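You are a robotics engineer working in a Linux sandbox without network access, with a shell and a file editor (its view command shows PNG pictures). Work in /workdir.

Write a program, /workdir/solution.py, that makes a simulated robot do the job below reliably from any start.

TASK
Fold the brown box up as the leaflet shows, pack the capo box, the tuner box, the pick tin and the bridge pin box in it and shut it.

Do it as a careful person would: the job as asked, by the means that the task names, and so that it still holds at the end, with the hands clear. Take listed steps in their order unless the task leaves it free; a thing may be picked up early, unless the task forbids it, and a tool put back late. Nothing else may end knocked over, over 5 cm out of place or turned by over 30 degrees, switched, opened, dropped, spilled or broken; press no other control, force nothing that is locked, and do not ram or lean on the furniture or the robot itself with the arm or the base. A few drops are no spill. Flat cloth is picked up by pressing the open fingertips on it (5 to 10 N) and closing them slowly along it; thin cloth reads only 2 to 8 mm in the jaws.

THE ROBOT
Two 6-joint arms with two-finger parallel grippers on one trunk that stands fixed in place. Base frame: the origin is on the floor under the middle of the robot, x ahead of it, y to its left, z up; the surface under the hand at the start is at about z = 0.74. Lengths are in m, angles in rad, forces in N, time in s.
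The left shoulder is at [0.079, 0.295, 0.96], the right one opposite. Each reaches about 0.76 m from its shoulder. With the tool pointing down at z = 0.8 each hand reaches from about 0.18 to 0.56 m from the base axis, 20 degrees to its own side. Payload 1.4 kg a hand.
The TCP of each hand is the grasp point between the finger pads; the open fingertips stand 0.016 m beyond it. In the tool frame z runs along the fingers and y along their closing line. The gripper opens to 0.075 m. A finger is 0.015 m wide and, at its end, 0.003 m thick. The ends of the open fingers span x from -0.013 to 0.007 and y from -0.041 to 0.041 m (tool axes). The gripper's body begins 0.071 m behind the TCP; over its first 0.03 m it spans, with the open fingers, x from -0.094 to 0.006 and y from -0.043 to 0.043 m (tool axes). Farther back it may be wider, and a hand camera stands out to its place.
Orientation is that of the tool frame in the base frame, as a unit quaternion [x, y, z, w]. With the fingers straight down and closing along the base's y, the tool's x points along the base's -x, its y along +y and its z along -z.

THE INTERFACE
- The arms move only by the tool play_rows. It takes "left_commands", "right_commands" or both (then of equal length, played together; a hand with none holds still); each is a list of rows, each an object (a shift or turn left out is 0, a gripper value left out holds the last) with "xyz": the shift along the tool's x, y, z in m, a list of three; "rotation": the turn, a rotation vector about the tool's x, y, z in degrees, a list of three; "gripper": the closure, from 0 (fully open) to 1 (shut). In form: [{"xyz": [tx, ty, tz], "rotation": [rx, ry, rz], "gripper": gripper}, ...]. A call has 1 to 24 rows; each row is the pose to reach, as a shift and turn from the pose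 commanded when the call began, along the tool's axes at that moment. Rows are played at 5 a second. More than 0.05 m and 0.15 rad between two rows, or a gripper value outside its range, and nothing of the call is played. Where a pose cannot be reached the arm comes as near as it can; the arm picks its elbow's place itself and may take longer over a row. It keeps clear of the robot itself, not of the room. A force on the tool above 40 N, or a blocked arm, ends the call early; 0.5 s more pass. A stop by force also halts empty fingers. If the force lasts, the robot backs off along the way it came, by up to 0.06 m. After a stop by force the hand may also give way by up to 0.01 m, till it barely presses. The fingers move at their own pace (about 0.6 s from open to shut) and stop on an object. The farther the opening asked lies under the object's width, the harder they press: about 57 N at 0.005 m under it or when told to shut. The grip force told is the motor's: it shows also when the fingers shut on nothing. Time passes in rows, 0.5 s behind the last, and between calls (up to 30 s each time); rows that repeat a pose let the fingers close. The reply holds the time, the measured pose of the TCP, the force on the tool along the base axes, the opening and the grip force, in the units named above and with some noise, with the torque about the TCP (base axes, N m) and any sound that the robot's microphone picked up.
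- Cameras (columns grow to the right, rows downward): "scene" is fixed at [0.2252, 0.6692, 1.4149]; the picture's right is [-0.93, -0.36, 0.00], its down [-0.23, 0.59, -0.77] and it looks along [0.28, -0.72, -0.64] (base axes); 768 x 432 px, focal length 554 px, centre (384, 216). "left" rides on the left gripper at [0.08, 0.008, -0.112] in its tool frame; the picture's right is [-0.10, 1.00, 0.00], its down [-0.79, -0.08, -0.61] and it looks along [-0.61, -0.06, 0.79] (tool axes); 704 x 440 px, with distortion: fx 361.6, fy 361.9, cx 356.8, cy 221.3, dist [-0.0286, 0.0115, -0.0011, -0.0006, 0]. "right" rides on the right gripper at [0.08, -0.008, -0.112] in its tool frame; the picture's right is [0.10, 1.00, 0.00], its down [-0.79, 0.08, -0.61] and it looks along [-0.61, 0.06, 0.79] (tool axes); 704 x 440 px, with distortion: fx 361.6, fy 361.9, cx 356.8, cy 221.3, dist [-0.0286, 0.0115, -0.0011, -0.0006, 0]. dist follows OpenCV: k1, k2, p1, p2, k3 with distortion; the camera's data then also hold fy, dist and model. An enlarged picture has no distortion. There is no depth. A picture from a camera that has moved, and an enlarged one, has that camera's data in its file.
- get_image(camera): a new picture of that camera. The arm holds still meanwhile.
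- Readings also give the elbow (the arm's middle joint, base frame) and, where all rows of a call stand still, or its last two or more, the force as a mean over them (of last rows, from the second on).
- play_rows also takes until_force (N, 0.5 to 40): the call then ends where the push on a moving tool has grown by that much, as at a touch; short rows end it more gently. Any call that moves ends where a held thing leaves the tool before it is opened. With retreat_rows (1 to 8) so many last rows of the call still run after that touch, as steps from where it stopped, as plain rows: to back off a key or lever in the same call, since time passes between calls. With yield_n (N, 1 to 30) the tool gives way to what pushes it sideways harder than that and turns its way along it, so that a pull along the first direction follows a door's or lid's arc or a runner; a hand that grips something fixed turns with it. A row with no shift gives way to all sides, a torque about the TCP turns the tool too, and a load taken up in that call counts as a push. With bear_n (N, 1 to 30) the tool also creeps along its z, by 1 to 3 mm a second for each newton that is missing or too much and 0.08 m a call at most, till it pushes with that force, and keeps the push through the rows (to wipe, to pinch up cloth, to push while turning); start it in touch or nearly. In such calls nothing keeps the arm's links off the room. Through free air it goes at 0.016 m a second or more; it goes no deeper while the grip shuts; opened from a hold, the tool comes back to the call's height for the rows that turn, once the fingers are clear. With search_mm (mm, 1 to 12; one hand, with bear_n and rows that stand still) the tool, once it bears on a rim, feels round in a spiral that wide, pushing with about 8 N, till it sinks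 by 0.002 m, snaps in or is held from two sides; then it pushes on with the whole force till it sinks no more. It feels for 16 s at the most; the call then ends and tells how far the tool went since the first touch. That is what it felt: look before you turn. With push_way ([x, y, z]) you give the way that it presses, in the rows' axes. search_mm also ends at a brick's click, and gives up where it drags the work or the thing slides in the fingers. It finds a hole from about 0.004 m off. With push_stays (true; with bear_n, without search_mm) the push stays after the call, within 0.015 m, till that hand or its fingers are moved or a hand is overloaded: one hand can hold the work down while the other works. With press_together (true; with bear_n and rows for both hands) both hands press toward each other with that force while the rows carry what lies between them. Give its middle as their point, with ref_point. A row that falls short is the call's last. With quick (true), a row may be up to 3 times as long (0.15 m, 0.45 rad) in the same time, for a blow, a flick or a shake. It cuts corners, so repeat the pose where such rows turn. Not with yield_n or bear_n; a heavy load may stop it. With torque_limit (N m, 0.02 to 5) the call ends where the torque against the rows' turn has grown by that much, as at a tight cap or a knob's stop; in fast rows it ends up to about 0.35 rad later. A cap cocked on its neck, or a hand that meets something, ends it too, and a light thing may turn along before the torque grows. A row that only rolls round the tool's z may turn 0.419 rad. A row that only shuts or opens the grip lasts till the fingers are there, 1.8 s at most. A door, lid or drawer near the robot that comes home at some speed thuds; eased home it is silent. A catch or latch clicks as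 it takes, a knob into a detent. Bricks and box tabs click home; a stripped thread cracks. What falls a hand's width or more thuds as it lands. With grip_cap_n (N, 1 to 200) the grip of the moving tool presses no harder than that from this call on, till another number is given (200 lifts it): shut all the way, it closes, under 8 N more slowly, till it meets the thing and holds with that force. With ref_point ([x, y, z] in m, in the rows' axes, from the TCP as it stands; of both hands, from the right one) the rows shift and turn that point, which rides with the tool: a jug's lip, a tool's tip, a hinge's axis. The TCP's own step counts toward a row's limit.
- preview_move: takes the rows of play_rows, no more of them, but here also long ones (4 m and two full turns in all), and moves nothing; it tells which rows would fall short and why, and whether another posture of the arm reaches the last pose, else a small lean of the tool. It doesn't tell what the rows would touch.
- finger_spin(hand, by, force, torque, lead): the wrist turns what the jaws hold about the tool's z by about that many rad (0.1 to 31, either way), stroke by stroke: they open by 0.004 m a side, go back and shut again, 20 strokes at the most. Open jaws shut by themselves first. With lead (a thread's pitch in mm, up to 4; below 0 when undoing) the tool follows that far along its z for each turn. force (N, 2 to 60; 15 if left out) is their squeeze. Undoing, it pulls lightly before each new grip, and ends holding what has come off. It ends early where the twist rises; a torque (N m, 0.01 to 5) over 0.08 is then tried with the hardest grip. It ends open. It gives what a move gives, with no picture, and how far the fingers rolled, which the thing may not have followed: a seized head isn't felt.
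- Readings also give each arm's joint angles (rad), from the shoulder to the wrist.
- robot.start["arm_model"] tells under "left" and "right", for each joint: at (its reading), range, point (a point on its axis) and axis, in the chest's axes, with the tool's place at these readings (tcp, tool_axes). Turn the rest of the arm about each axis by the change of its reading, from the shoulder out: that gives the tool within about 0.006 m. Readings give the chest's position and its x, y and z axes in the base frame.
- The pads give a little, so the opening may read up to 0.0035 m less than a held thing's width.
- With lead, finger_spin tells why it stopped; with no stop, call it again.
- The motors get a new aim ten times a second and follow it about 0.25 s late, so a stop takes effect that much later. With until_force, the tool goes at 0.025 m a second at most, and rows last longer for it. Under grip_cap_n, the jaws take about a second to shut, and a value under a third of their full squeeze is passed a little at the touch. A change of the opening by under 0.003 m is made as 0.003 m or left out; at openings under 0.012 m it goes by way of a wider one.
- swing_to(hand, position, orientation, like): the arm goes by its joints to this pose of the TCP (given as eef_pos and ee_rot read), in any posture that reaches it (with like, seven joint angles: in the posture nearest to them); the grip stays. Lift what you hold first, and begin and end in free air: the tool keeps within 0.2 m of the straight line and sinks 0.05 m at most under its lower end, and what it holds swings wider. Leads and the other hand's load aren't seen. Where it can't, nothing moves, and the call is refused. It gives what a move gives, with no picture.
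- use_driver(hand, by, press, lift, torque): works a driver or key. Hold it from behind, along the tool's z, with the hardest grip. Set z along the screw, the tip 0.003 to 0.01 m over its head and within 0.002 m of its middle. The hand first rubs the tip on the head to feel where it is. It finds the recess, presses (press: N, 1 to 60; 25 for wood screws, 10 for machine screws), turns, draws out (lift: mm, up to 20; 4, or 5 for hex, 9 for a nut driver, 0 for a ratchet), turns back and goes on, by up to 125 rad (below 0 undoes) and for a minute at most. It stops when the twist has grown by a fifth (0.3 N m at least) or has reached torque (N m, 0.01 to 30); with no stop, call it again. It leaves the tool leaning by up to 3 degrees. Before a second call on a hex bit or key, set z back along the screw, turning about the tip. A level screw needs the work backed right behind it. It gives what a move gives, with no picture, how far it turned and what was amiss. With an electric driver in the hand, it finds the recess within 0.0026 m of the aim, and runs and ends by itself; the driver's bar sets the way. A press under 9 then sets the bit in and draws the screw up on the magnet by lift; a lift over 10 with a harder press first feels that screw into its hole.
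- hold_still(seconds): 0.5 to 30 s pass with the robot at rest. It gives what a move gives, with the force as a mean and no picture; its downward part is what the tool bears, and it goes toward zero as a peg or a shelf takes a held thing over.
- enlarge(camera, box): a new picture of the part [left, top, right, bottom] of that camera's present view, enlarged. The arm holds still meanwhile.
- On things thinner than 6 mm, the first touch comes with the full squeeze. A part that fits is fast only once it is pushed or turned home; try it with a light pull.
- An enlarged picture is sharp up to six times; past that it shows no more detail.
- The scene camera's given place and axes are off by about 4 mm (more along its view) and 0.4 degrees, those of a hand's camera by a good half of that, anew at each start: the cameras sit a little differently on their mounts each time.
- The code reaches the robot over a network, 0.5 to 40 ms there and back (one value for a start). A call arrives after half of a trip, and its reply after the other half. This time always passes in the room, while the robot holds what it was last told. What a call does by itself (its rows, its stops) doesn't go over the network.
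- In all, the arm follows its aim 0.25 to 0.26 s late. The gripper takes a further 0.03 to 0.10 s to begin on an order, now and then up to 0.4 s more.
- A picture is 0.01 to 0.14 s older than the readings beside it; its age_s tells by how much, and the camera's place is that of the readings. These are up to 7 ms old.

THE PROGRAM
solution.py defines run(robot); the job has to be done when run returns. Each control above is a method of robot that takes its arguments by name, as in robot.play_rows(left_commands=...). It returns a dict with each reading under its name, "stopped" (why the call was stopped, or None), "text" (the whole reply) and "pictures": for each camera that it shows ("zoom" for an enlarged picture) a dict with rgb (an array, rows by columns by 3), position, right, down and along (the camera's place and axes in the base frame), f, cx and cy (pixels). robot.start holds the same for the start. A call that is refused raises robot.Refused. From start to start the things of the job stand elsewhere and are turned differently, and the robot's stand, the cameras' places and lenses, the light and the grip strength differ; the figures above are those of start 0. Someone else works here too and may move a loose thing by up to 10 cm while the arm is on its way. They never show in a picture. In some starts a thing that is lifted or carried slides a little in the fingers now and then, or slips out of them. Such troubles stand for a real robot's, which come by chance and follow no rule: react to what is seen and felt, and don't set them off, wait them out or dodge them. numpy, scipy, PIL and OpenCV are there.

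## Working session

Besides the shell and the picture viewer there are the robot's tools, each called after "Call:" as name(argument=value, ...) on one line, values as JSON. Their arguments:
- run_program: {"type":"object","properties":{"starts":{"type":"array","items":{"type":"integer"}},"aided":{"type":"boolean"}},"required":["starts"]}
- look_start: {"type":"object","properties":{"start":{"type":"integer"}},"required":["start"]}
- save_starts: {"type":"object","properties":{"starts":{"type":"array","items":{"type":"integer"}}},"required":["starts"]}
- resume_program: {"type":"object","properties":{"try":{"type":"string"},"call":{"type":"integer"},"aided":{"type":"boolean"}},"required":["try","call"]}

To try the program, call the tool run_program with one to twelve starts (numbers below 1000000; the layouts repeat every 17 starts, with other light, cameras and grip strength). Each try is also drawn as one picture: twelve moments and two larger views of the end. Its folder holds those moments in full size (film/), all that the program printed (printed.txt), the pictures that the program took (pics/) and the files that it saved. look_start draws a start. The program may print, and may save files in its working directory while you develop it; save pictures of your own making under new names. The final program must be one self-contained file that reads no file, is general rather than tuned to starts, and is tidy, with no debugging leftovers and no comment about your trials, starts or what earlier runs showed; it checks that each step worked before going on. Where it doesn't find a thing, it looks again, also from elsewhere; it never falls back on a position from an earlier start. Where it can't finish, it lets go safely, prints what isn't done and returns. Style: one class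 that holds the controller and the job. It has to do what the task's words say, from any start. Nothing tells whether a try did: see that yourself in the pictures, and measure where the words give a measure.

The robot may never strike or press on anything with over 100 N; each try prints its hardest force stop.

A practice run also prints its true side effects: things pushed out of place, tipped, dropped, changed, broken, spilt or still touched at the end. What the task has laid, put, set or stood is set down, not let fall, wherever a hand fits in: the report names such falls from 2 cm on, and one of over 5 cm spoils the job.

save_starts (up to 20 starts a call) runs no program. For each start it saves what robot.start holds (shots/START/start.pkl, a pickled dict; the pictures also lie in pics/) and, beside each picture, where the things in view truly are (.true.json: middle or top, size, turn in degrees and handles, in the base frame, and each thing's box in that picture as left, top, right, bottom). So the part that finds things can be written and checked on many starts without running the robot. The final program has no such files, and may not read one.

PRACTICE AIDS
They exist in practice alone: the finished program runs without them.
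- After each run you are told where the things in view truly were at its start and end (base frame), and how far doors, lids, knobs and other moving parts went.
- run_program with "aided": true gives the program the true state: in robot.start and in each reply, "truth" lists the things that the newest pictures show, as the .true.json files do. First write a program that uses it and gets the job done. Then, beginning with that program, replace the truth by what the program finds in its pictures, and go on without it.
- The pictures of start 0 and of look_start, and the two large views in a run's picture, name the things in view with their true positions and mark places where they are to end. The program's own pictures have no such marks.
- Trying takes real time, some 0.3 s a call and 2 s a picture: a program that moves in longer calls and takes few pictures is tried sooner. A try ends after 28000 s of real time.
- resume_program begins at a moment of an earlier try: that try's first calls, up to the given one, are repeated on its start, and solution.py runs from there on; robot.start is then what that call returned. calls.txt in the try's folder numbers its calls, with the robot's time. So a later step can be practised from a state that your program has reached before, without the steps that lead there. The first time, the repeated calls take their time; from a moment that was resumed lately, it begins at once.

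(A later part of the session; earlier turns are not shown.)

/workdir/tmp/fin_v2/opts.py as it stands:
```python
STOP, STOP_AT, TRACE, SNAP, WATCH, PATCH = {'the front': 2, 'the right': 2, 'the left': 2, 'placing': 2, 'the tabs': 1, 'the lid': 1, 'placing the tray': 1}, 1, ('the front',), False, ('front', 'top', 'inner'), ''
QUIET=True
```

```bash
cd /workdir; cat fin/9dev.py; cat fin/opts.py; cat tools/ed.py
```

```text
# ================================================================================ development wrapper
import glob, pickle, time as _time, traceback
QUIET = False
exec(open("/workdir/fin/opts.py").read())
NAMES = {"left side": ("side", 1), "right side": ("side", -1), "left front ear": ("fear", 1), "right front ear": ("fear", -1),
         "left back ear": ("bear", 1), "right back ear": ("bear", -1), "front wall": ("front", 0), "wall top": ("top", 0),
         "inner wall": ("inner", 0), "back wall": ("back", 0), "lid": ("lid", 0), "left lid wing": ("wing", 1), "right lid wing": ("wing", -1),
         "lid flap": ("tuck", 0)}


LOG, _print = open("log.txt", "w"), print


def print(*a, **k):
    _print(*a, **k, file=LOG, flush=True)
    if not QUIET or str(a[0]).startswith(("Trouble", "Gave", "The box", "end", "TRIES", "stop", "no state")): _print(*a, **k)


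def short(c):
    return {1: "L", -1: "R", 0: ""}[c[1]] + c[0]


class Dev(BoxPacker):
    calls, trace, truths, troubles = 0, False, {}, ()

    def call(self, control, **arguments):
        self.calls += 1
        reply = super().call(control, **arguments)
        for line in reply["text"].split("\n"):
            if "heard" in line or "short by" in line and control != "preview_move": print("   >> call %d t=%.1f" % (self.calls, reply["time"]), line[:150])
        if reply["stopped"]: print("   >> call %d t=%.1f stopped:" % (self.calls, reply["time"]), reply["stopped"][:110])
        return reply

    def truth(self):
        out = {}
        for t in self.last.get("truth") or []:
            n = t["name"]
            if n == "brown box": out["box"] = np.array([*t["centre"], (t["yaw"] + 90 + 90) % 180 - 90, t["tilt"]])
            elif n.startswith("brown box") and "now" in t: out[NAMES.get(n[10:], (n[10:], 0))] = t["now"]
            elif n in THINGS: out[n] = np.array([*t["centre"], t["yaw"], t["tilt"]])
        return out

    def state(self, label=""):
        T = self.truth()
        b = T.get("box")
        print(label, "c%d t=%.0f" % (self.calls, self.last["time"]), "" if b is None else "box %.0f %.0f z%.0f yaw %.0f tilt %.0f" % (*(1000 * b[:3]), *b[3:]),
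              " ".join("%s=%.0f" % (short(c), T[c]) for c in T if isinstance(c, tuple) and abs(T[c]) > 1.5 and (not WATCH or c[0] in WATCH)))

    def tell(self, s):
        t = self.local(s, self.tool(s))
        return "%s tip %s err %s gap %.1f" % (HAND[s][0], (carry(t, TIP) * 1000).round(0), ((carry(t, TIP) - carry(self.here(s), TIP)) * 1000).round(0), self.opening(s))

    def move(self, s, mine, others=(), **options):
        super().move(s, mine, others, **options)
        if self.trace:
            line = traceback.extract_stack()[-2]
            self.state("  %s:%d" % (line.name, line.lineno))
            print("        ", self.tell(1), "|", self.tell(-1))
            if SNAP and line.name != "travel": self.zoom()

    def zoom(self, w=300):
        c = self.scene
        d = carry(self.box, (0.02, 0, 0.03)) - c["position"]; z = d @ c["along"]
        x, y = c["cx"] + c["f"] * (d @ c["right"]) / z, c["cy"] + c["f"] * (d @ c["down"]) / z
        x, y = np.clip(x, w / 2, 768 - w / 2), np.clip(y, w * .28, 432 - w * .28)
        self.calls += 1
        self.robot.enlarge(camera="scene", box=[int(x - w / 2), int(y - w * .28), int(x + w / 2), int(y + w * .28)])

    def calibrate(self):
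        t0 = _time.process_time()
        super().calibrate()
        print("calibrated t=%.0f cpu %.1f" % (self.last["time"], _time.process_time() - t0), "box", (place_of(self.box) * (1000, 1000, 1)).round(1))
        for s in HAND:
            e = self.errors[s]
            print("  ", HAND[s], np.degrees(e[:6]).round(1), (1000 * e[6:9]).round(1), np.degrees(e[9:12]).round(2), (1000 * e[12:]).round(1))

    def look(self):
        keep = {k: v for k, v in vars(self).items() if k not in ("robot", "views", "last", "trace")}
        keep["last"] = {k: v for k, v in self.last.items() if k != "pictures"}
        pickle.dump(keep, open("state_%d_%.2f.pkl" % (self.calls, self.last["time"]), "wb"))
        resume, t0 = self.calls, _time.process_time()
        super().look()
        T = self.truth()
        text = " ".join("%s=%.0f%s" % (short(c), self.folds[c], "(%.0f)" % T[c] if c in T and abs(T[c] - self.folds[c]) > 3 else "")
                        for c in CREASES if abs(self.folds[c]) > 3 or abs(T.get(c, 0)) > 3)
        p = place_of(self.box) * (1000, 1000, 1)
        off = "" if "box" not in T else " off %.0f %.0f %.0f" % tuple(p - T["box"][[0, 1, 3]] * (1000, 1000, 1))
        text = " ".join("%s=%.0f%s" % (short(c), self.folds[c], "(%.0f)" % T[c] if c in T and abs(T[c] - self.folds[c]) > 2 else "")
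                        for c in CREASES if (c[0] in self.worked and max(abs(self.folds[c]), abs(T.get(c, 0))) > 3) or abs(T.get(c, self.folds[c]) - self.folds[c]) > 10)
        print("  look[%d] t=%.0f box %.0f %.0f %.0f%s %s" % (resume, self.last["time"], *p, off, text))

    def find(self, name):
        s, view = super().find(name)
        T, p = self.truth().get(name), self.things[name]
        print("   found", HAND[s], (place_of(p[0]) * (1000, 1000, 1)).round(0), p[1], "true", None if T is None else (T * (1000, 1000, 1000, 1, 1)).round(0))
        return s, view

    def plan(self, s, name, views):
        c = self.calls
        result = super().plan(s, name, views)
        hold, width, slot = result or (None,) * 3
        print("   previews", self.calls - c)
        if hold is not None: print("   plan", "width", width, "tool z", hold[:3, 2].round(2), "slot", (place_of(inv(self.box) @ slot) * (1000, 1000, 1)).round(0), "z %.0f" % (1000 * (slot[2, 3] - TABLE)))
        return result

    def inspect(self, s):
        super().inspect(s)
        T = self.truth()
        for name in THINGS:
            if name in self.things or name in T:
                est = (place_of(inv(self.box) @ self.things[name][0]) * (1000, 1000, 1)).round(0) if name in self.things else None
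                true = None
                if name in T and "box" in T:
                    true = np.r_[1000 * carry(inv(lying(*T["box"][[0, 1, 3]])), T[name][:3]), (T[name][3] - T["box"][3]) % 180, T[name][4]].round(0)
                if self.packed(name) or (true is not None and abs(true[1]) < 90): print("   inspect", name, est, self.packed(name), "true", true)

    def attempt(self, name, step, *arguments):
        if any(name.startswith(k) and max(1, self.tries.count(name)) >= (STOP[k] if isinstance(STOP, dict) else STOP_AT) for k in STOP): raise SystemExit("stop before " + name)
        print("== %s %s" % (name, "" if not arguments or isinstance(arguments[0], str) else "%+.0f" % arguments[0]))
        self.trace = any(name.startswith(t) for t in TRACE)
        result = super().attempt(name, step, *arguments)
        if not result: self.troubles += (name,)
        self.trace = False
        return result

    def run(self):
        if self.robot.start["time"] < 0.5:
            self.scene = {k: v for k, v in self.robot.start["pictures"]["scene"].items() if k != "rgb"}
            return super().run()
        try:
            self.work()
            print("The box is folded, packed and shut.")
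        except RuntimeError as trouble:
            print("Gave up:", trouble)


def run(robot):
    np.set_printoptions(suppress=True, linewidth=200)
    if robot.start["time"] < 0.5:
        packer = Dev(robot)
    else:
        for f in sorted(glob.glob("/workdir/runs/*/state_[0-9]*_*.pkl"), reverse=True):
            if abs(float(f.split("_")[-1][:-4]) - robot.start["time"]) > 1.5: continue
            keep = pickle.load(open(f, "rb"))
            if np.allclose(keep["last"]["left_joint angles"], robot.start["left_joint angles"], atol=0.012) and np.allclose(keep["last"]["right_joint angles"], robot.start["right_joint angles"], atol=0.012):
                print("state", f[14:]); break
        else:
            for camera in ("left", "right", "scene"): robot.get_image(camera=camera)
            robot.enlarge(camera="scene", box=[250, 0, 650, 225])
            return print("no state for", robot.start["text"][:1500])
        packer = Dev.__new__(Dev)
        vars(packer).update(keep, robot=robot, views=[])
        packer.last = {**keep["last"], **robot.start}
        vars(packer).pop("trace", None)
        if isinstance(packer.tries, dict): packer.tries, packer.lifted = [k for k, v in packer.tries.items() for _ in range(v)], {}
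        if "stages" not in keep: packer.stages, packer.worked = ["tray_steps", "lid_steps", "packing_steps", "shutting_steps"], {c[0] for c in packer.worked}
    try:
        exec(PATCH, {**globals(), "packer": packer, "robot": robot})
        packer.run()
    except SystemExit as e:
        print(e)
    packer.state("end")
    print("TRIES", {k: packer.tries.count(k) for k in packer.tries if packer.tries.count(k) > 1}, "troubles", packer.troubles)
    LOG.close()
STOP, STOP_AT, TRACE, SNAP, WATCH, PATCH = (), 1, (), False, (), ''
QUIET=True
import re
class Ed:
    def __init__(s,p): s.p='/workdir/fin/'+p; s.t=open(s.p).read()
    def sub(s,a,b,n=1):
        assert s.t.count(a)>=1,a
        assert n!=1 or s.t.count(a)==1,('many',a)
        s.t=s.t.replace(a,b); s.save()
    def method(s,name,new):
        m=re.search(r'    def %s\(self.*?(?=\n    def |\n    # ---|\n\n\ndef )'%name,s.t,re.S); assert m,name
        s.t=s.t[:m.start()]+new.rstrip('\n')+('\n' if new else '')+s.t[m.end()+(0 if new else 1):]; s.save()
    def func(s,name,new):
        m=re.search(r'\ndef %s\(.*?(?=\n\n\n|\Z)'%name,s.t,re.S); assert m,name
        s.t=s.t[:m.start()]+('\n'+new.strip('\n') if new else '')+s.t[m.end()+(0 if new else 2):]
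        s.t=s.t.rstrip('\n')+'\n'; s.save()
    def before(s,name,new):
        s.sub('    def %s(self'%name,new.rstrip('\n')+'\n\n    def %s(self'%name)
    def save(s): open(s.p,'w').write(s.t)
G,P,C,D=Ed('1geo.py'),Ed('2poses.py'),Ed('3class.py'),Ed('9dev.py')
def opts(STOP=(),AT=1,TRACE=(),SNAP=False,WATCH=(),PATCH=''):
    open('/workdir/fin/opts.py','w').write('STOP, STOP_AT, TRACE, SNAP, WATCH, PATCH = %r, %r, %r, %r, %r, %r\n'%(STOP,AT,TRACE,SNAP,WATCH,PATCH))
def build():
    import os; os.system('sh /workdir/tools/build.sh 9dev')
```

```bash
cd /workdir; sed -n 1,260p fin/1geo.py
```

```text
"""Folds the brown mailer box as its leaflet shows, packs the four small things into it and shuts it.

The arms are first calibrated on the flat blank. After every step both hand cameras look at the box,
and a model of its fifteen panels is fitted to the pictures; that tells where the box is and what is
left to do.

Box frame: u runs from the front wall to the lid, v to the left, z up from the table. Spots on the box
are given in mm, poses in m, folds in degrees. Moves are written for the left hand (s = 1) and are
mirrored for the right one (s = -1).
"""
from contextlib import suppress

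import cv2
import numpy as np
from scipy.ndimage import map_coordinates
from scipy.optimize import least_squares
from scipy.spatial.transform import Rotation

# ---------------------------------------------------------------------------------------- the robot
HAND = {1: "left", -1: "right"}
TABLE = 0.74
BODY = 0.166  # how far ahead the robot's body hangs over the table
TOUCH = TABLE + 0.0016  # where a fingertip seems to be that presses lightly on the blank
DOWN = np.diag([-1.0, 1.0, -1.0])
MIRROR = np.diag([1.0, -1.0, 1.0, 1.0])
LIMITS = np.array([(-2.583, 3.019), (-1.536, 2.059), (0.035, 3.054), (-1.536, 1.536), (0.035, 3.107), (-2.059, 2.059)])
# The soft joints: stiffness (N m/rad), friction and sag (a fixed part and a part per N m), play and flex (per N m).
GAIN = np.array([80.0, 80, 80, 10, 10, 10])
STICK = np.radians([(0.26, 0.33, 0.75, 0.57, 0.55, 0.62), (0, 0.09, 0, 0.3, 0.9, 0)])
SAG = np.radians([(0.05, 0.15, -0.08, -0.1, 0.05, 0.05), (0, -0.03, 0, 0, -0.4, 0)])
PLAY = np.radians([0.17, 0.06, 0.02, 0.05, 0.04, 0.03])
FLEX = np.radians([0, 0.1, 0.05, 0.5, 0.4, 0])
MASSES = ((1.47, (0, 0, 0.13)), (0.98, (0.12, 0, 0.05)), (0.47, (0.03, 0, -0.05)), (0.4, (0, 0, 0)), (0.7, (-0.04, 0, -0.09)))
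STRAIN = 0.112  # the farthest that a command may lie beyond the tool, lest the arm count as blocked
OPEN = 75
TIP = np.array([0.0005, 0, 0.015])
CORNER = np.array([0.006, 0, 0.015])
SLACK = (0, 0, 0)
# A finger from tip to root (mm): the tool's z, the x of its far edge, its thickness.
FINGER = np.array([(15, -5, 2.5), (-12, -29, 6), (-33, -52, 14), (-44, -72, 20), (-52, -94, 24), (-62, -94, 24)])
# Capsules round an arm (mm): link, both ends, radius, and whether it rides on the fingers.
SHELL = ((4, (3, 1, 12), (0, 12, -52), 8, 1), (4, (-3, 1, 12), (-88, 12, -52), 8, 1), (4, (2, 12, -62), (-90, 12, -62), 14, 1),
         (4, (-44, -22, -80), (-44, 22, -80), 26, 0), (4, (-44, 0, -95), (-44, 0, -170), 32, 0),
         (4, (-44, 0, -123), (80, 0, -121), 9, 0), (4, (86, 0, -119), (88, 0, -122), 22, 0),
         (2, (-8, 0, 0), (9, 0, -60), 46, 0), (2, (6, 0, -50), (68, 0, -77), 37, 0), (1, (0, 0, 60), (250, 0, 62), 42, 0))
# Views for the calibration: the spot looked at (mm from the middle of the work place) and the hand's lean.
CALIBRATION = ((0, 20, 8, 8, 20), (40, 0, 45, 12, 0), (0, 0, 25, 10, -45), (-40, 30, 5, 30, 0), (-20, 20, 15, 35, 85),
               (40, 20, 6, 12, 115), (0, 0, 32, -3, 85), (60, 30, 38, 20, 45))

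# ------------------------------------------------------------------------------------------ the box
HALF = 1.4  # half the card's thickness; the creases lie at that depth
# Panel: its parent, a point and the axis of their crease, its outline on the flat blank (left half, or left one of a pair).
PANELS = {
    "floor": (None, None, None, [(-69.1, 0), (-69.1, 86.5), (69, 86.5), (69, 0)]),
    "front": ("floor", (-69.1, 0), (0, 1), [(-69.1, 0), (-69.1, 86.6), (-114.1, 86.6), (-114.1, 0)]),
    "top": ("front", (-114.1, 0), (0, 1), [(-114.1, 0), (-114.1, 82.6), (-120.9, 82.6), (-120.9, 0)]),
    "inner": ("top", (-120.9, 0), (0, 1), [(-120.9, 0), (-120.9, 82.6), (-162.3, 79.7), (-162.3, 64.5), (-165.2, 63),
                                           (-165.2, 31), (-162.3, 29), (-162.3, 0)]),
    "back": ("floor", (69, 0), (0, -1), [(69, 0), (69, 85.2), (114, 85.2), (114, 0)]),
    "lid": ("back", (114, 0), (0, -1), [(114, 0), (114, 81.8), (240, 81.8), (240, 0)]),
    "tuck": ("lid", (240, 0), (0, -1), [(240, 0), (240, 76.1), (276, 63.8), (276, 0)]),
    "side": ("floor", (0, 86.5), (1, 0), [(-65.7, 86.5), (-65.7, 130), (65.7, 130), (65.7, 86.5)]),
    "fear": ("side", (-65.7, 0), (0, 1), [(-65.7, 88.7), (-123.3, 88.7), (-123.3, 118.2), (-103.5, 128.1), (-65.7, 128.1)]),
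    "bear": ("side", (65.7, 0), (0, -1), [(65.7, 88.7), (117.1, 88.7), (117.1, 118.2), (97.3, 128.1), (65.7, 128.1)]),
    "wing": ("lid", (0, 81.8), (1, 0), [(119.7, 81.8), (121.4, 87.5), (126, 94.1), (134.3, 101.9), (145.7, 109.7),
                                        (159.2, 116.9), (219.2, 116.9), (233, 81.8)]),
}
PARTS = [(name, s) for name, panel in PANELS.items() for s in ((1, -1) if panel[3][0][1] else (0,))]
CREASES = PARTS[1:]
ROLLING = 0.405  # the least x of the box that leaves a hand room before its front wall
# Least and greatest x, y and yaw at which the arms work best on the flat blank, and on the tray's lid.
STATIONS = (((0.39, -0.04, -4), (0.405, 0.04, 4)), ((0.376, -0.03, -1), (0.384, 0.03, 1)))
# Thing: its size, the direction of its hue against the mat's (degrees) and the least strength of that hue, its row in the box.
ROWS = FORE, AFT = -26, 23
THINGS = {"capo box": ((72, 36, 18), 0, 0.32, FORE), "tuner box": ((62, 40, 18), 115, 0.28, AFT),
          "pick tin": ((55, 40, 16), 287, 0.5, AFT), "bridge pin box": ((50, 36, 16), 217, 0.2, FORE)}


# ----------------------------------------------------------------------------------------- geometry
def turn(vector):
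    return cv2.Rodrigues(np.array(vector, float))[0]


def rot(axis, deg):
    return turn(np.radians(deg) * np.eye(3)["xyz".index(axis)])


def rotvec(r):
    return Rotation.from_matrix(r).as_rotvec()


def pose(p=(0, 0, 0), r=np.eye(3)):
    t = np.eye(4)
    t[:3, :3], t[:3, 3] = r, p
    return t


def inv(t):
    return pose(-t[:3, :3].T @ t[:3, 3], t[:3, :3].T)


def carry(t, points):
    return np.asarray(points, float) @ t[:3, :3].T + t[:3, 3]


def nudged(t, step):
    return t @ pose(step[:3], turn(step[3:6]))


def between(a, b):
    """Shift and turn from one pose to another, along the first one's axes."""
    d = inv(a) @ b
    return np.r_[d[:3, 3], rotvec(d[:3, :3])]


def blend(a, b, share):
    return nudged(a, share * between(a, b))


def lying(x, y, yaw):
    return pose((x, y, TABLE), rot("z", yaw))


def place_of(t):
    return np.array([t[0, 3], t[1, 3], np.degrees(np.arctan2(t[1, 0], t[0, 0]))])


def mirrored(s, t):
    return MIRROR @ t @ MIRROR if s < 0 else t


def lean(side=0, front=0, spin=0):
    """Axes of a left hand that leans to its own side and to the front; spin 90 turns its camera to its own side."""
    return rot("y", -front) @ rot("x", -side) @ rot("z", -spin) @ DOWN


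def at(spot, axes, point=TIP):
    """The tool pose with these axes that puts a point of the tool on a spot (mm)."""
    return pose(np.array(spot) / 1000 - axes @ point, axes)


def moved(t, u=0, v=0, z=0):
    return pose(np.array([u, v, z]) / 1000) @ t


def drawn_back(t, mm):
    return t @ pose((0, 0, -mm / 1000))


def viewing(spot, axes, mm):
    """The tool pose with these axes whose camera sees a spot from that far, clear of the fingers."""
    return at(spot, axes, (0.08, 0.008, -0.112) + rot("y", -22)[:, 2] * mm / 1000)


def to(goal=None, push=None, gap=None):
    """A way point: pose, push (N, then N m) and opening (mm); what is left out stays as it was."""
    return goal, push, gap


def links(s, q):
    """Frames of upper arm, forearm, wrist, palm and tool for an arm's six joint angles."""
    d = np.degrees(q)
    upper = pose((0.06, 0.3 * s, 0.96), rot("z", -s * d[0])) @ pose((0.02, 0, 0), rot("y", d[1]))
    fore = upper @ pose((0, 0, 0.264), rot("y", d[2] - 90))
    wrist = fore @ pose((0.245, 0, 0.06), rot("y", d[3] - 90))
    palm = wrist @ pose((0, 0, -0.074), rot("x", s * (d[4] - 90)))
    return upper, fore, wrist, palm, palm @ pose(r=rot("z", s * d[5])) @ pose((-0.044, 0, -0.1663), DOWN)


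def corrected(s, q, errors):
    """The tool's pose for joint angles, given the errors of the joints and of the shoulder's place."""
    return pose(errors[12:]) @ links(s, q + errors[:6])[-1]


def joints_for(s, t):
    """Joint angles for a tool pose, and their least margin (rad) to a limit; below 0 it is out of reach."""
    w = carry(t, (-0.044, 0, -0.1663)) - (0.06, 0.3 * s, 0.96)
    bearing = np.arctan2(w[1], w[0])
    m = rot("z", -np.degrees(bearing)) @ t[:3, :3] @ DOWN
    pitch, yaw, roll = np.arctan2(m[0, 2], m[2, 2]), -np.arcsin(np.clip(m[1, 2], -1, 1)), np.arctan2(m[1, 0], m[1, 1])
    x, z = np.hypot(w[0], w[1]) - 0.02 + 0.074 * np.sin(pitch), w[2] + 0.074 * np.cos(pitch)
    a, b, span = 0.264, np.hypot(0.245, 0.06), np.hypot(x, z)
    bend = np.arccos(np.clip((span ** 2 - a * a - b * b) / (2 * a * b), -1, 1))
    shoulder = np.arctan2(x, z) - np.arctan2(b * np.sin(bend), a + b * np.cos(bend))
    elbow = bend + np.arctan2(0.06, 0.245)
    q = np.array([-s * bearing, shoulder, elbow, pitch + np.pi - shoulder - elbow, np.pi / 2 + s * yaw, s * roll])
    return q, min((q - LIMITS[:, 0]).min(), (LIMITS[:, 1] - q).min(), 5 * (a + b - 0.012 - span))


def within(s, q):
    """The tool pose at these joint angles, cut to what the arm can take."""
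    return links(s, np.clip(q, LIMITS[:, 0] + (0.01, 0.01, 0.55, 0.01, 0.05, 0.01), LIMITS[:, 1] - 0.01))[-1]


def torques(s, q, push=np.zeros(6)):
    """Joint torques of the arm's own weight, and those that make a force and moment at the fingertips."""
    frames = upper, fore, wrist, palm, tool = links(s, q)
    points = np.array([(0.06, 0.3 * s, 0.96), upper[:3, 3], fore[:3, 3], wrist[:3, 3], palm[:3, 3], palm[:3, 3]])
    axes = np.array([(0, 0, -s), upper[:3, 1], upper[:3, 1], upper[:3, 1], s * palm[:3, 0], s * palm[:3, 2]])
    weight = np.zeros(6)
    for i, (frame, (mass, middle)) in enumerate(zip(frames, MASSES)):
        arm = carry(frame, middle) - points
        weight[:i + 2] -= 9.81 * mass * (axes[:, 0] * arm[:, 1] - axes[:, 1] * arm[:, 0])[:i + 2]
    return weight, np.cross(axes, carry(tool, TIP) - points) @ push[:3] + axes @ push[3:]


def finger_points(gap, which=(1, -1)):
    """Points along the fingers' edges, in the tool frame."""
    z = np.r_[np.arange(15, -33, -1.0), np.arange(-33, -63, -3.0)]
    far, thick = (np.interp(-z, -FINGER[:, 0], FINGER[:, k]) for k in (1, 2))
    return np.vstack([np.column_stack([x + 0 * z, side * (gap / 2 + depth), z])
                      for side in which for x in (6, far, (6 + far) / 2) for depth in (0 * z, thick)]) / 1000


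def hand_points(gap):
    """Points on the fingers, the gripper's body and the camera."""
    body = [(x, y, -75) for x in range(-94, 7, 20) for y in (-43, 0, 43)]
    camera = [(x, y, -112 + z) for x in (30, 65, 105) for y in (-22, 22) for z in (-20, 8)]
    return np.vstack([finger_points(gap)[::4], np.array(body + camera) / 1000])


def shell(s, q, gap):
    """Ends and radii of the capsules round an arm."""
    frames = links(s, q)
    parts = [(carry(frames[link], (np.array([a, b]) + (0, rides * gap / 2, 0)) * (1, side, 1) / 1000), radius / 1000)
             for link, a, b, radius, rides in SHELL for side in (1, -1)[:1 + rides]]
    return np.array([part[0] for part in parts]), np.array([part[1] for part in parts])


def folded(name, folds):
    """Carries the flat blank's points of a (left) panel to their place at these folds."""
    parent, point, axis, _ = PANELS[name]
    if parent is None:
        return np.eye(4)
    p, r = np.array([*point, HALF]) / 1000, turn(np.radians(folds.get(name, 0)) * np.array([*axis, 0]))
    return folded(parent, folds) @ pose(p - r @ p, r)


def outline(name):
    points = np.array(PANELS[name][3], float)
    return points if points[0, 1] else np.vstack([points[1:-1], points[-2:0:-1] * (1, -1)])


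def inside(polygon, points):
    a, b, x, y = polygon, np.roll(polygon, -1, 0), points[:, :1], points[:, 1:2]
    edge = a[:, 0] + (y - a[:, 1]) * (b[:, 0] - a[:, 0]) / (b[:, 1] - a[:, 1] + 1e-12)
    return (((a[:, 1] > y) != (b[:, 1] > y)) & (x < edge)).sum(1) % 2 == 1


def standoff(name, folds, points):
    """How far (mm) the nearest of these points stands off a panel's outer face."""
    local = carry(inv(folded(name, folds)), points) * 1000
    return -local[inside(outline(name), local), 2].max(initial=-99)


def against(name, folds, spot, axes, gap=0.0, finger=0, clear=0.0):
    """The tool pose with a fingertip over a spot of a panel, and that finger just touching the panel's outer face."""
    frame = folded(name, folds)
    t = frame @ at((*spot, 0), frame[:3, :3].T @ axes, TIP + (0, finger * (gap / 2 + 1) / 1000, 0))
    off = standoff(name, folds, carry(t, finger_points(gap, (finger,) if finger else (1, -1))))
```

```bash
cd /workdir; sed -n 260,498p fin/1geo.py; cat fin/2poses.py
```

```text
    off = standoff(name, folds, carry(t, finger_points(gap, (finger,) if finger else (1, -1))))
    return moved(t, *frame[:3, 2] * (min(off, 0) - clear))


def inward(name, folds):
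    """The way (box frame) in which a push folds a panel further."""
    return folded(name, folds)[:3, 2]


def panel_frames(box, folds):
    """Frames of all panels, from the box's pose and the angles of its creases."""
    sides = {s: {name: angle for (name, side), angle in folds.items() if side in (0, s)} for s in (1, 0, -1)}
    return [box @ (MIRROR if s < 0 else np.eye(4)) @ folded(name, sides[s]) for name, s in PARTS]


def rim(name):
    """Points round a panel's edge (m) and the outward directions there."""
    corners, points, ways = outline(name), [], []
    for a, b in zip(corners, np.roll(corners, -1, 0)):
        length = np.linalg.norm(b - a)
        way = np.array([a[1] - b[1], b[0] - a[0]]) / length
        way *= -1 if inside(corners, ((a + b) / 2 + 0.2 * way)[None])[0] else 1
        for share in np.arange(2.5, length - 2, 4) / length:
            points.append((*(a + share * (b - a)), HALF))
            ways.append((*way, 0))
    return np.array(points) / 1000, np.array(ways)


OUTLINES = [outline(name) for name, _ in PARTS]
CORNERS = [np.column_stack([corners, np.full(len(corners), HALF)]) / 1000 for corners in OUTLINES]
RIMS = [rim(name) for name, _ in PARTS]


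# ----------------------------------------------------------------------------------------- pictures
def camera_pose(picture):
    u, _, v = np.linalg.svd(np.column_stack([picture[axis] for axis in ("right", "down", "along")]))
    return pose(picture["position"], u @ v)


def pixels(view, points):
    local = carry(inv(view["pose"]), points)
    return local[..., :2] / np.maximum(local[..., 2:], 0.01) * view["focal"] + view["centre"]


def rays(view, spots):
    return np.column_stack([(spots - view["centre"]) / view["focal"], np.ones(len(spots))]) @ view["pose"][:3, :3].T


def sample(image, spots):
    return map_coordinates(image, [spots[..., 1], spots[..., 0]], order=1)


def fill(mask, spots, value=1):
    cv2.fillPoly(mask, [np.round(np.clip(spots, -4000, 4000) * 8).astype(np.int32)], value, shift=3)


def hull(spots):
    return cv2.convexHull(spots.astype(np.float32))[:, 0]


def view_of(picture, where):
    """A picture without distortion, its colours told against the green mat's, and how like card each pixel is."""
    focal, centre = np.array([picture["f"], picture.get("fy") or picture["f"]]), np.array([picture["cx"], picture["cy"]])
    rgb = np.asarray(picture["rgb"], np.float32)
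    if picture.get("dist") is not None:
        rgb = cv2.undistort(rgb, np.vstack([np.column_stack([np.diag(focal), centre]), (0, 0, 1)]), np.array(picture["dist"]))
    rgb = cv2.GaussianBlur(rgb, (0, 0), 0.8) + 4
    hue, light = np.log(rgb[..., ::2] / rgb[..., 1:2]), rgb.mean(2)
    mat = (hue.mean(2) < -0.075) & (hue.mean(2) > -0.2) & (abs(hue[..., 0] + 0.08) < 0.13) & (light > 60)
    green = np.median(hue[mat], 0) if mat.sum() > 2000 else np.array([-0.1, -0.12])
    hue -= green
    depth = np.clip((hue - (0.24, -0.12)) @ (0.16, -0.26) / 0.093, 0, 1)
    off = np.linalg.norm(hue - (0.24, -0.12) - depth[..., None] * (0.16, -0.26), axis=2)
    card = np.clip((0.12 - off) / 0.05, -1, 1) * (light > 38)
    bare = (np.linalg.norm(hue, axis=2) < 0.1) & (light > 0.4 * np.median(light))
    other = cv2.morphologyEx(np.float32(~bare & (card < 0)), cv2.MORPH_OPEN, np.ones((5, 5)))
    return dict(pose=where, focal=focal, centre=centre, hue=hue, white=-green @ (1, 1j), light=light, card=np.float32(card), bare=np.float32(bare),
                other=other, free=np.ones_like(light))


def cluttered(views, points):
    """Which points may lie in something other than the box: one picture shows such a thing there, and none the bare mat."""
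    bare, other = (np.any([sample(view[kind], pixels(view, points)) > 0.5 for view in views], 0) for kind in ("bare", "other"))
    return other & ~bare


def hits(frames, origin, ways):
    """How far along each ray every panel is met."""
    found = np.full((len(frames), len(ways)), np.inf)
    for k, (frame, corners) in enumerate(zip(frames, OUTLINES)):
        start, way = carry(inv(frame), origin) * 1000, ways @ frame[:3, :3] * 1000
        far = (HALF - start[2]) / (way[:, 2] + 1e-9)
        met = (far > 0) & inside(corners + 0.4 * np.sign(corners - corners.mean(0)), start + far[:, None] * way)
        found[k, met] = far[met]
    return found


def covered(views, frames):
    """How well the panels' shadows in the pictures cover the card and nothing else."""
    corners, total = [carry(frame, points) for frame, points in zip(frames, CORNERS)], 0
    for view in views:
        card = view["card"][::2, ::2]
        mask = np.zeros(card.shape, np.uint8)
        for spots in np.split(pixels(view, np.vstack(corners)) / 2, np.cumsum([len(c) for c in corners])[:-1]):
            fill(mask, spots)
        total += cv2.sumElems(cv2.multiply(card, mask, dtype=cv2.CV_32F))[0]
    return total


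def contour(view, frames, reach):
    """The model's outline in a picture: panel and place of each point, its normal, and where card ends near it (else nan)."""
    owner = np.concatenate([np.full(len(points), k) for k, (points, _) in enumerate(RIMS)])
    local, ways = (np.vstack(part) for part in zip(*RIMS))
    axes, origins = np.array(frames)[owner, :3, :3], np.array(frames)[owner, :3, 3]

    def seen(points):
        return pixels(view, np.einsum("nij,nj->ni", axes, points) + origins)
    middle = seen(local)
    along = seen(local + np.cross(ways, (0, 0, 0.001))) - middle
    normal = along[:, ::-1] * (1, -1) / np.linalg.norm(along, axis=1)[:, None]
    normal *= np.sign(((seen(local + 0.001 * ways) - middle) * normal).sum(1))[:, None]
    local[:, 2] += np.sign(((seen(local + (0, 0, 0.001)) - middle) * normal).sum(1)) * HALF / 1000
    spots = seen(local)
    keep = np.all([sample(view["free"], spots + d * normal) > 0.99 for d in (-4, 0, 4)], 0)
    for d in (1.5, 4):
        keep &= np.isinf(hits(frames, view["pose"][:3, 3], rays(view, spots + d * normal)).min(0))
    owner, local, spots, normal = owner[keep], local[keep], spots[keep], normal[keep]
    steps = np.arange(-reach - 3, reach + 3.1, 0.5)
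    line = spots[:, None] + steps[:, None] * normal[:, None]
    red, card, steps = sample(view["hue"][..., 0], line), sample(view["card"], line), steps[6:-6]
    drop = (red[:, 4:-8] - red[:, 8:-4]) * (card[:, :-12] > -0.5) * (card[:, 12:] < 0)
    best = np.argmax(drop * np.exp(-0.5 * (steps / reach) ** 2), 1)
    near = np.maximum(drop, 0) ** 2 * (abs(steps - steps[best, None]) < 1.6)
    shift = np.where(near.max(1, initial=0) > 0.07 ** 2, near @ steps / (near.sum(1) + 1e-9), np.nan)
    return owner, local, normal, spots + shift[:, None] * normal


def misses(view, frames, marks):
    """How far (pixels) the model's outline points lie off the edges that were found for them."""
    owner, local, normal, found = marks
    frames = np.array(frames)[owner]
    return ((pixels(view, np.einsum("nij,nj->ni", frames[:, :3, :3], local) + frames[:, :3, 3]) - found) * normal).sum(1)


def fitted(model, start, spread, reaches):
    """Fits the numbers of a model (they give views and panel frames) to the edges.

    Gives the numbers, their inverse covariance in units of the spread, and each panel's share of outline found."""
    x = np.zeros(len(start))
    for reach in reaches:
        views, frames = model(start + x * spread)
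        marks = [contour(view, frames, reach) for view in views]

        def errors(numbers):
            views, frames = model(start + numbers * spread)
            return np.concatenate([misses(view, frames, mark) for view, mark in zip(views, marks)])
        error = errors(x)
        found = np.isfinite(error)
        slope = np.column_stack([errors(x + 0.01 * e) - error for e in np.eye(len(x))])[found] / 0.01
        error, step = error[found], np.zeros(len(x))
        for _ in range(6):
            weight = 1 / (max(0.6, reach / 5) ** 2 + (error + slope @ step) ** 2) / 2
            sureness = (slope.T * weight) @ slope + np.eye(len(x))
            step = -np.linalg.solve(sureness, slope.T @ (weight * error) + x)
        x += step
    owner, good = np.concatenate([mark[0] for mark in marks]), abs(np.nan_to_num(errors(x), nan=9)) < 1.5
    return start + x * spread, sureness, [np.bincount(owner, share, len(PARTS)) for share in (good, None)]


def find_blank(view):
    """Where the flat blank lies by one picture: x, y, yaw, and the share of it that is seen to match."""
    cell, best = 0.004, (0.4, 0, 0, -1)
    x, y = np.meshgrid(np.arange(-0.15, 1.0, cell), np.arange(-0.65, 0.65, cell), indexing="ij")
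    table = sample(view["card"], pixels(view, np.dstack([x, y, np.full_like(x, TABLE + 0.003)])))
    for yaw in np.arange(-44, 45, 2):
        shape = np.zeros((161, 161), np.uint8)
        for frame, corners in zip(panel_frames(lying(0, 0, yaw), {}), CORNERS):
            fill(shape, carry(frame, corners)[:, 1::-1] / cell + 80)
        score = cv2.matchTemplate(table, 2 * shape.astype(np.float32) - cv2.dilate(shape, np.ones((13, 13))), cv2.TM_CCORR)
        i, j = np.unravel_index(score.argmax(), score.shape)
        if score[i, j] / shape.sum() > best[3]:
            best = (x[i + 80, 0], y[0, j + 80], yaw, score[i, j] / shape.sum())
    return best


def searched(score, start, steps, ranges):
    """The numbers that score best: each is tried over its range, if it has one, and in ever finer steps."""
    best, top = np.array(start, float), score(start)
    for fineness in (1, 1, 0.4, 0.4, 0.15):
        for k, step in enumerate(steps):
            for values in (ranges[k] * (fineness == 1), best[k] + fineness * step * np.array([-2, -1, 1, 2] if step else [])):
                for value in values:
                    trial = np.r_[best[:k], value, best[k + 1:]]
                    gain = score(trial) - top
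                    if gain > 0:
                        best, top = trial, top + gain
    return best


def block(place, size):
    return carry(place, [np.multiply(size, (x, y, z)) / 1000 for x in (-0.5, 0.5) for y in (-0.5, 0.5) for z in (0, 1)])


def patches(view, name):
    """Outlines of the patches in a thing's colour: as it is, and as glare fades it toward white."""
    _, shade, strength, _ = THINGS[name]
    hue, way = view["hue"] @ (1, 1j), np.exp(1j * np.radians(shade))
    colour, white = hue / way, view["white"]
    pure = (colour.real > strength) & (abs(colour.imag) < 0.36 * colour.real)
    faded = (hue - white) * abs(2 * strength * way - white) / (2 * strength * way - white)
    faded = (faded.real > -0.05) & (abs(faded.imag) < 0.06 + 0.25 * faded.real) & (abs(hue) > 0.11)
    for mask in (pure, pure | faded):
        mask = np.uint8(mask & (view["light"] > 12) & (view["free"] > 0))
        mask = cv2.morphologyEx(cv2.morphologyEx(mask, cv2.MORPH_CLOSE, np.ones((3, 3))), cv2.MORPH_OPEN, np.ones((3, 3)))
        for patch in cv2.findContours(mask, cv2.RETR_EXTERNAL, cv2.CHAIN_APPROX_SIMPLE)[0]:
            x, y, width, height = cv2.boundingRect(patch)
            if pure[y:y + height, x:x + width].mean() > 0.05:
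                yield hull(patch[:, 0])


def find_thing(view, name):
    """The patch of a picture that is most like a thing: its misfit (mm), its pose, and its size as it lies."""
    length, width, height = THINGS[name][0]
    ways = np.array([(np.cos(a), np.sin(a)) for a in np.linspace(0, 2 * np.pi, 32, endpoint=False)]).T
    eye, best = view["pose"][:3, 3], (np.inf, None, None)
    for spots in patches(view, name):
        ray = rays(view, (spots.min(0) + spots.max(0))[None] / 2)[0]
        far = (TABLE + 0.01 - eye[2]) / ray[2]
        middle, mm = eye + far * ray, 1000 * far / view["focal"][0]
        if not (far > 0 and 0.1 < middle[0] < 0.8 and abs(middle[1]) < 0.6 and 400 < cv2.contourArea(spots) * mm ** 2 < 6000):
            continue
        for size, doubt in (((length, width, height), 0), ((length, height, width), 0.6)):
            def errors(x):
                over = (spots @ ways).max(0) - (pixels(view, block(lying(*x), size)) @ ways).max(0)
                return (over - np.clip(over.mean(), -1, 2)) * mm
            for yaw in (0, 60, 120):
                fit = least_squares(errors, (*middle[:2], yaw), x_scale=(0.001, 0.001, 2), method="lm", max_nfev=60)
                best = min(best, (doubt + np.sqrt(np.mean(fit.fun ** 2)), lying(*fit.x), size), key=lambda match: match[0])
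    return best


# -------------------------------------------------------------- the left hand's poses on the box (mm)
def on_floor(z, v=22):
    """A fingertip on the floor."""
    return at((0, v, z), lean(31, 10))


def on_blank_edge(tilt, out=0, up=0):
    """A pad on the edge of the flat blank, which is tipped up about the far side's crease."""
    v, z = (216.5 + out) * rot("z", tilt)[:2, 0]
    return at((-20, v - 86.5, z + up), lean(6 - tilt / 4, 3 + 0.4 * tilt), CORNER + (0, OPEN / 2000, 0))


def on_side(angle, force):
    """The outer finger under a side wall, folding it."""
    gap, folds = np.interp(angle, (30, 70, 109, 135), (24, 14, 14, 20)), {"side": angle}
    t = against("side", folds, (0, 118), lean(np.interp(angle, (15, 90, 140, 160), (52, 35, 30, 22)), 12), gap, 1)
    return to(moved(t, z=max(0, 6 - 1000 * carry(t, TIP + (0, gap / 2000, 0))[2])), force * inward("side", folds), gap)


def on_ear(name, angle, force=0, clear=0, up=0):
    """The shut fingers on an ear of the upright side wall."""
    folds = {"side": 86, name: angle}
    u, leaning, spins = (105, (8, 19), (0, 50, 60)) if name == "bear" else (-105, (6, 10), (105, 75, 60))
    t = against(name, folds, (u, 112), lean(*leaning, np.interp(angle, (0, 90, 150), spins)), clear=clear)
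    return to(moved(t, z=up), force * inward(name, folds), 0)


def beside_wall(angle, force=0, clear=0, up=0):
    """The shut fingers on the outside of the upright side wall."""
    t = against("side", {"side": angle}, (0, 112), lean(8, 15), clear=clear)
    return to(moved(t, z=up), force * inward("side", {"side": angle}), 0)


def side_grip(u=40, tilt=0):
    """Jaws across the upright side wall; tilt tips the box up about that wall's foot."""
    return folded("side", {"side": 89 - tilt}) @ at((u, 108.5, HALF), rot("x", -90) @ lean(0, 21))


def inner_grip(front=0, top=0, inner=0):
    return folded("inner", {"front": front, "top": top, "inner": inner}) @ at((-142, 46, HALF), rot("y", -90) @ lean(22, 0, 90))


def profile(front, top, inner, high, low):
    """Outer points (u, z): that high on the front wall, its top's two corners, that far along the inner wall."""
    folds = {"front": front, "top": top, "inner": inner}
    spots = (("front", -69.1 - high), ("front", -114.1), ("top", -120.9), ("inner", -120.9 - low))
    return np.array([1000 * carry(folded(name, folds), (u / 1000, 0, 0))[::2] for name, u in spots])


def jaws(point, tilt, gap, push=SLACK):
    """Jaws across the front wall, the rear fingertip at a point (u, z)."""
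    return to(at((point[0], 42, point[1]), rot("y", -tilt) @ lean(18, 0, 90), TIP + (0, gap / 2000, 0)), push, gap)


def raising(front, force=0, clear=0):
    """The shut fingers under the front wall."""
    points, (across, along) = profile(front, 2, 57, 36, 0), rot("z", 27).T[:2, :2]
    tip = points[0] + across * (((points[:3] - points[0]) @ across - (2.5, 3.5, 4)).min() - clear)
    return jaws(tip + max(0, 8 - tip[1]) * along / along[1], 27, 0, force * rot("y", -min(35, 90 - front))[:, 0])


def rolling(front, top, inner, tilt, loose, push=SLACK, clear=0):
    """One finger before the front wall and one on the inner wall."""
    points, total = profile(front, top, inner, 0, 30), front + top + inner
    across, wall, face = (rot("z", angle)[:2, 0] for angle in (tilt, 90 - front, 90 - total))
    tip = points[3] - face * (clear + 2.5 * max(0, np.sin(np.radians(total - tilt))))
    return jaws(tip, tilt, max(0, (tip - points[0]) @ wall / (across @ wall) + loose), push)


def on_top(z, force=0, v=50):
    """The shut fingers over the top of the rolled front wall."""
    return to(at((-63, v, z), lean(22, 3)), (0.1 * force, -0.15 * force, -force), 0)


def front_grip():
    return at((-65.7, 55, 22), lean(30, -2, 90))


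def lid_grip(name, folds, spot, side=42, off=0):
    """Jaws across the lid or one of its flaps, coming from the side."""
    return folded(name, folds) @ at((*spot, HALF + off), rot("y", 90) @ lean(side, 0, 90))


def under_lid(back, lid, force=0):
    """The lower finger under the lid's wing, raising the back wall."""
    folds, share = {"back": back, "lid": lid}, np.clip((back + lid - 15) / 70, 0, 1)
    axes = blend(pose(r=lean(52, 18)), pose(r=lean(42, 0, 90)), share)[:3, :3]
    return to(against("wing", folds, (165 + 23 * share, 100), axes, 32, 1), force * inward("wing", folds), 32)


def straddling(back, lid):
    """Open jaws with one finger behind the back wall and the other on the lid."""
    folds, points = {"back": back, "lid": lid}, finger_points(OPEN, (-1,))
    poses = [against("back", folds, (105, 0), lean(57, 0, spin), OPEN, 1) for spin in range(0, 90, 2)]
    return poses[max(0, np.argmax([standoff("lid", folds, carry(t, points)) < 0 for t in poses]) - 1)]


def on_tuck(lid, tuck, clear=0):
    return against("tuck", {"back": 90, "lid": lid, "tuck": tuck}, (265, 0), lean(22, 35, 90), clear=clear)


def on_lid(lid, clear=0):
    return against("lid", {"back": 90, "lid": lid}, (226, 0), lean(22, 20, 90), clear=clear)
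```

```bash
cd /workdir; for k in 28 31 32; do echo "#### $k"; sed -n '/placing the open box\|packing the/,$p' runs/110_start$k/log.txt | cut -c1-170; done
```

```text
#### 28
== placing the open box -1
  look[283] t=496 box 380 -24 1 off -0 5 0 top=68(85)
== packing the capo box 
   found left [276. 153.  99.] (72, 36, 18) true [281. 149. 749.  98.   0.]
   previews 1
   plan width 36 tool z [-0.17  0.   -0.98] slot [23. 32. 90.] z 3
   inspect capo box [25. 34. 90.] True true [26. 37. 12. 90.  0.]
  look[310] t=528 box 379 -24 1 off -1 5 0 top=67(85)
== packing the tuner box 
   found right [ 562. -170.   -2.] (62, 40, 18) true [ 563. -176.  749.  177.    0.]
   previews 1
   plan width 40 tool z [ 0.42  0.   -0.91] slot [ 23. -37.  90.] z 3
   inspect capo box [25. 38. 91.] True true [26. 37. 12. 90.  0.]
   inspect tuner box [ 23. -35.  91.] True true [ 21. -36.  12.  90.   0.]
  look[335] t=564 box 379 -24 2 off -1 5 1 top=65(85)
== packing the pick tin 
   found left [567. 178.  12.] (55, 40, 16) true [574. 168. 748.  11.   0.]
   previews 1
   plan width 40 tool z [ 0.5   0.   -0.87] slot [ 23.  40. -90.] z 21
   inspect capo box None False true [26. 37. 12. 90.  0.]
   inspect tuner box [ 21. -40.  88.] True true [ 21. -36.  12.  90.   0.]
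   inspect pick tin [25. 35. 89.] True true [23. 43. 29. 89.  0.]
  look[358] t=598 box 379 -24 2 off -1 5 1 top=64(85)
== packing the capo box 
Trouble with packing the capo box: the capo box is not to be found
  look[387] t=642 box 379 -24 2 off -1 5 1 top=63(85)
== packing the capo box 
Trouble with packing the capo box: the capo box is not to be found
  look[418] t=689 box 380 -25 2 off -0 4 1 top=63(85)
== packing the capo box 
Trouble with packing the capo box: the capo box is not to be found
  look[447] t=733 box 380 -25 2 off -0 4 1 top=61(85)
== packing the capo box 
Trouble with packing the capo box: the capo box is not to be found
  look[476] t=778 box 379 -24 2 off -1 5 1 top=61(85)
== packing the capo box 
Trouble with packing the capo box: the capo box is not to be found
  look[505] t=822 box 379 -24 2 off -1 5 1 top=60(85)
Gave up: packing the capo box failed again and again. Not done: packing the capo box, packing the bridge pin box, shutting the lid
end c508 t=822 box 380 -29 z741 yaw 1 tilt 0 Lwing=87 Rwing=91 Lside=90 Rside=90 Rfear=90 Lfear=90 top=85 tuck=50 Lbear=86 Rbear=85
TRIES {'packing the capo box': 6} troubles ('packing the capo box', 'packing the capo box', 'packing the capo box', 'packing the capo box', 'packing the capo box')
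#### 31
== packing the capo box 
   found left [285. 102.   8.] (72, 36, 18) true [285. 108. 749.  11.   0.]
   previews 6
   plan width 36 tool z [ 0.17  0.   -0.98] slot [ 23.  32. -90.] z 3
   inspect capo box [24. 32. 89.] True true [20. 34. 12. 91.  0.]
  look[305] t=527 box 397 -35 -2 off -3 -8 -1 top=65(84)
== packing the tuner box 
   found right [ 372. -318.   31.] (62, 40, 18) true [ 384. -309.  749. -147.    0.]
   previews 1
   plan width 40 tool z [ 0.  0. -1.] slot [ 23. -37.  90.] z 3
   inspect capo box [23. 37. 93.] True true [22. 34. 12. 90.  0.]
   inspect tuner box [ 28. -34.  90.] True true [ 24. -33.  12.  88.   0.]
  look[329] t=559 box 398 -36 -1 off -3 -8 -2 top=63(84)
== packing the pick tin 
   found left [458. 140.  16.] (55, 40, 16) true [459. 148. 748.  17.   0.]
   previews 1
   plan width 55 tool z [-0.   -0.17 -0.98] slot [-26.  41.  90.] z 3
   inspect capo box [22. 32. 89.] True true [21. 34. 12. 91.  0.]
   inspect tuner box [ 26. -41.  87.] True true [ 24. -34.  12.  89.   0.]
   inspect pick tin [-28.  40.  88.] True true [-30.  43.  11.  90.   0.]
  look[356] t=597 box 397 -35 -1 off -4 -8 -1 top=61(84)
== packing the bridge pin box 
   found right [ 574. -290.  150.] (50, 36, 16) true [ 586. -276.  748.  151.    0.]
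   previews 1
   plan width 50 tool z [-0.   -0.57 -0.82] slot [-26. -43.  90.] z 3
Trouble with packing the bridge pin box: the bridge pin box is not where it was
  look[372] t=617 box 398 -35 -1 off -3 -8 -1 top=60(84)
== packing the bridge pin box 
   found right [ 576. -290.  150.] (50, 36, 16) true [ 586. -276.  748.  151.    0.]
   previews 1
   plan width 50 tool z [-0.   -0.57 -0.82] slot [-26. -43.  90.] z 3
Trouble with packing the bridge pin box: the bridge pin box is not where it was
  look[387] t=637 box 397 -35 -1 off -4 -8 -1 top=58(84)
== packing the bridge pin box 
   found right [ 575. -290.  151.] (50, 36, 16) true [ 586. -276.  748.  151.    0.]
   previews 1
   plan width 50 tool z [-0.   -0.57 -0.82] slot [-26. -43.  90.] z 3
Trouble with packing the bridge pin box: the bridge pin box is not where it was
  look[402] t=656 box 397 -35 -1 off -4 -8 -1 top=57(84)
== packing the bridge pin box 
   found right [ 575. -290.  -30.] (50, 36, 16) true [ 586. -276.  748.  151.    0.]
   previews 1
   plan width 50 tool z [ 0.    0.57 -0.82] slot [-26. -43. -90.] z 3
Trouble with packing the bridge pin box: the bridge pin box is not where it was
  look[417] t=676 box 397 -35 -1 off -4 -8 -1 top=56(84)
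== packing the bridge pin box 
   found right [ 575. -291.  -30.] (50, 36, 16) true [ 586. -276.  748.  151.    0.]
   previews 1
   plan width 50 tool z [ 0.    0.57 -0.82] slot [-26. -43. -90.] z 3
Trouble with packing the bridge pin box: the bridge pin box is not where it was
  look[432] t=696 box 398 -35 -1 off -3 -8 -1 top=56(84)
== packing the bridge pin box 
   found right [ 575. -292.  -30.] (50, 36, 16) true [ 586. -276.  748.  151.    0.]
   previews 1
   plan width 50 tool z [ 0.    0.57 -0.82] slot [-26. -43. -90.] z 3
Trouble with packing the bridge pin box: the bridge pin box is not where it was
  look[447] t=716 box 397 -35 -1 off -4 -8 -1 top=55(84)
Gave up: packing the bridge pin box failed again and again. Not done: packing the bridge pin box, shutting the lid
end c450 t=716 box 401 -27 z741 yaw 0 tilt 0 Rwing=90 Lwing=87 Rside=90 Lside=89 Lfear=90 Rfear=90 top=84 tuck=50 Rbear=86 Lbear=86
TRIES {'packing the bridge pin box': 6} troubles ('packing the bridge pin box', 'packing the bridge pin box', 'packing the bridge pin box', 'packing the bridge pin box', 
#### 32
== packing the capo box 
   found left [261. 130. 164.] (72, 36, 18) true [262. 133. 749. -15.   0.]
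   previews 8
   plan width 36 tool z [-0.09  0.   -1.  ] slot [23. 32. 90.] z 3
   >> call 310 t=538.4 left hand out of reach, approached as far as the arm can: row 3 (row 3: the arm would meet the robot's body; short by 0.007 m and 0.0 rad)
Trouble with packing the capo box: a pose was out of reach
  look[317] t=552 box 396 -27 -0 off -2 -5 -1 top=66(84)
== packing the capo box 
   found left [268. 191. 161.] (72, 36, 18) true [271. 196. 749. -17.   0.]
   previews 6
   plan width 36 tool z [-0.09  0.   -1.  ] slot [23. 32. 90.] z 3
   >> call 342 t=572.7 stopped: stopped in row 1 (left hand): the held thing left the tool; the commanded pose is now the measured one
Trouble with packing the capo box: stopped in row 1 (left hand): the held thing left the tool; the commanded pose is now the measured one
  look[349] t=587 box 395 -27 0 off -3 -5 -1 top=66(84)
== packing the capo box 
   found left [276. 188. -19.] (72, 36, 18) true [278. 193. 749. -17.   0.]
   previews 4
   plan width 36 tool z [ 0.17  0.   -0.98] slot [ 23.  32. -90.] z 3
   >> call 367 t=601.2 left hand out of reach, approached as far as the arm can: row 3 (row 3: the arm would meet the robot's body; short by 0.005 m and 0.0 rad)
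Trouble with packing the capo box: a pose was out of reach
  look[374] t=615 box 395 -27 -0 off -3 -5 -1 top=64(84)
== packing the capo box 
   found left [289. 233. 130.] (72, 36, 18) true [290. 237. 749. -49.   0.]
   previews 1
   plan width 36 tool z [-0.26  0.   -0.97] slot [23. 32. 90.] z 3
   inspect capo box [21. 30. 89.] True true [21. 33. 12. 89.  0.]
  look[398] t=648 box 395 -27 -0 off -3 -5 -1 top=62(84)
== packing the tuner box 
   found right [ 505. -304.  169.] (62, 40, 18) true [ 512. -297.  749.  -10.    0.]
   previews 1
   plan width 40 tool z [-0.17  0.   -0.98] slot [ 23. -37. -90.] z 3
   inspect capo box [23. 38. 91.] True true [21. 33. 12. 89.  0.]
   inspect tuner box [ 23. -34.  91.] True true [ 20. -36.  12.  90.   0.]
  look[424] t=683 box 395 -27 -0 off -3 -5 -1 top=62(84)
== packing the pick tin 
   found left [427. 112.  58.] (55, 40, 16) true [ 430.  118.  748. -121.    0.]
   previews 1
   plan width 55 tool z [-0.   -0.26 -0.97] slot [-26.  40.  90.] z 3
   inspect capo box [22. 30. 89.] True true [21. 33. 12. 89.  0.]
   inspect tuner box [ 22. -43.  89.] True true [ 20. -36.  12.  90.   0.]
   inspect pick tin [-24.  38.  90.] True true [-24.  41.  11.  90.   0.]
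  look[450] t=724 box 395 -27 -0 off -3 -5 -1 top=60(84)
== packing the bridge pin box 
   found right [ 423. -325.   86.] (50, 36, 16) true [ 431. -319.  748.  -94.    0.]
   previews 1
   plan width 50 tool z [ 0.  0. -1.] slot [-26. -43.  90.] z 3
   inspect capo box [24. 37. 91.] True true [21. 32. 12. 89.  0.]
   inspect tuner box [ 24. -35.  90.] True true [ 20. -36.  12.  90.   0.]
   inspect pick tin [-23.  42.  90.] True true [-24.  40.  11.  90.   0.]
   inspect bridge pin box [-24. -45.  89.] True true [-28. -47.  11.  89.   0.]
  look[477] t=760 box 395 -28 -0 off -3 -6 -1 top=59(84)
== shutting the lid +1
  look[505] t=800 box 391 -29 0 off -3 -5 -1 top=57(84) back=89 lid=91 tuck=88 Lwing=92 Rwing=94(92)
The box is folded, packed and shut.
end c508 t=800 box 394 -24 z741 yaw 1 tilt 0 Rwing=92 Rside=89 Lwing=92 Lside=89 Rfear=90 Lfear=90 top=84 lid=93 Lbear=89 Rbear=90 tuck=87
TRIES {'creasing the ends': 2, 'packing the capo box': 4} troubles ('creasing the ends', 'packing the capo box', 'packing the capo box', 'packing the capo box')
```

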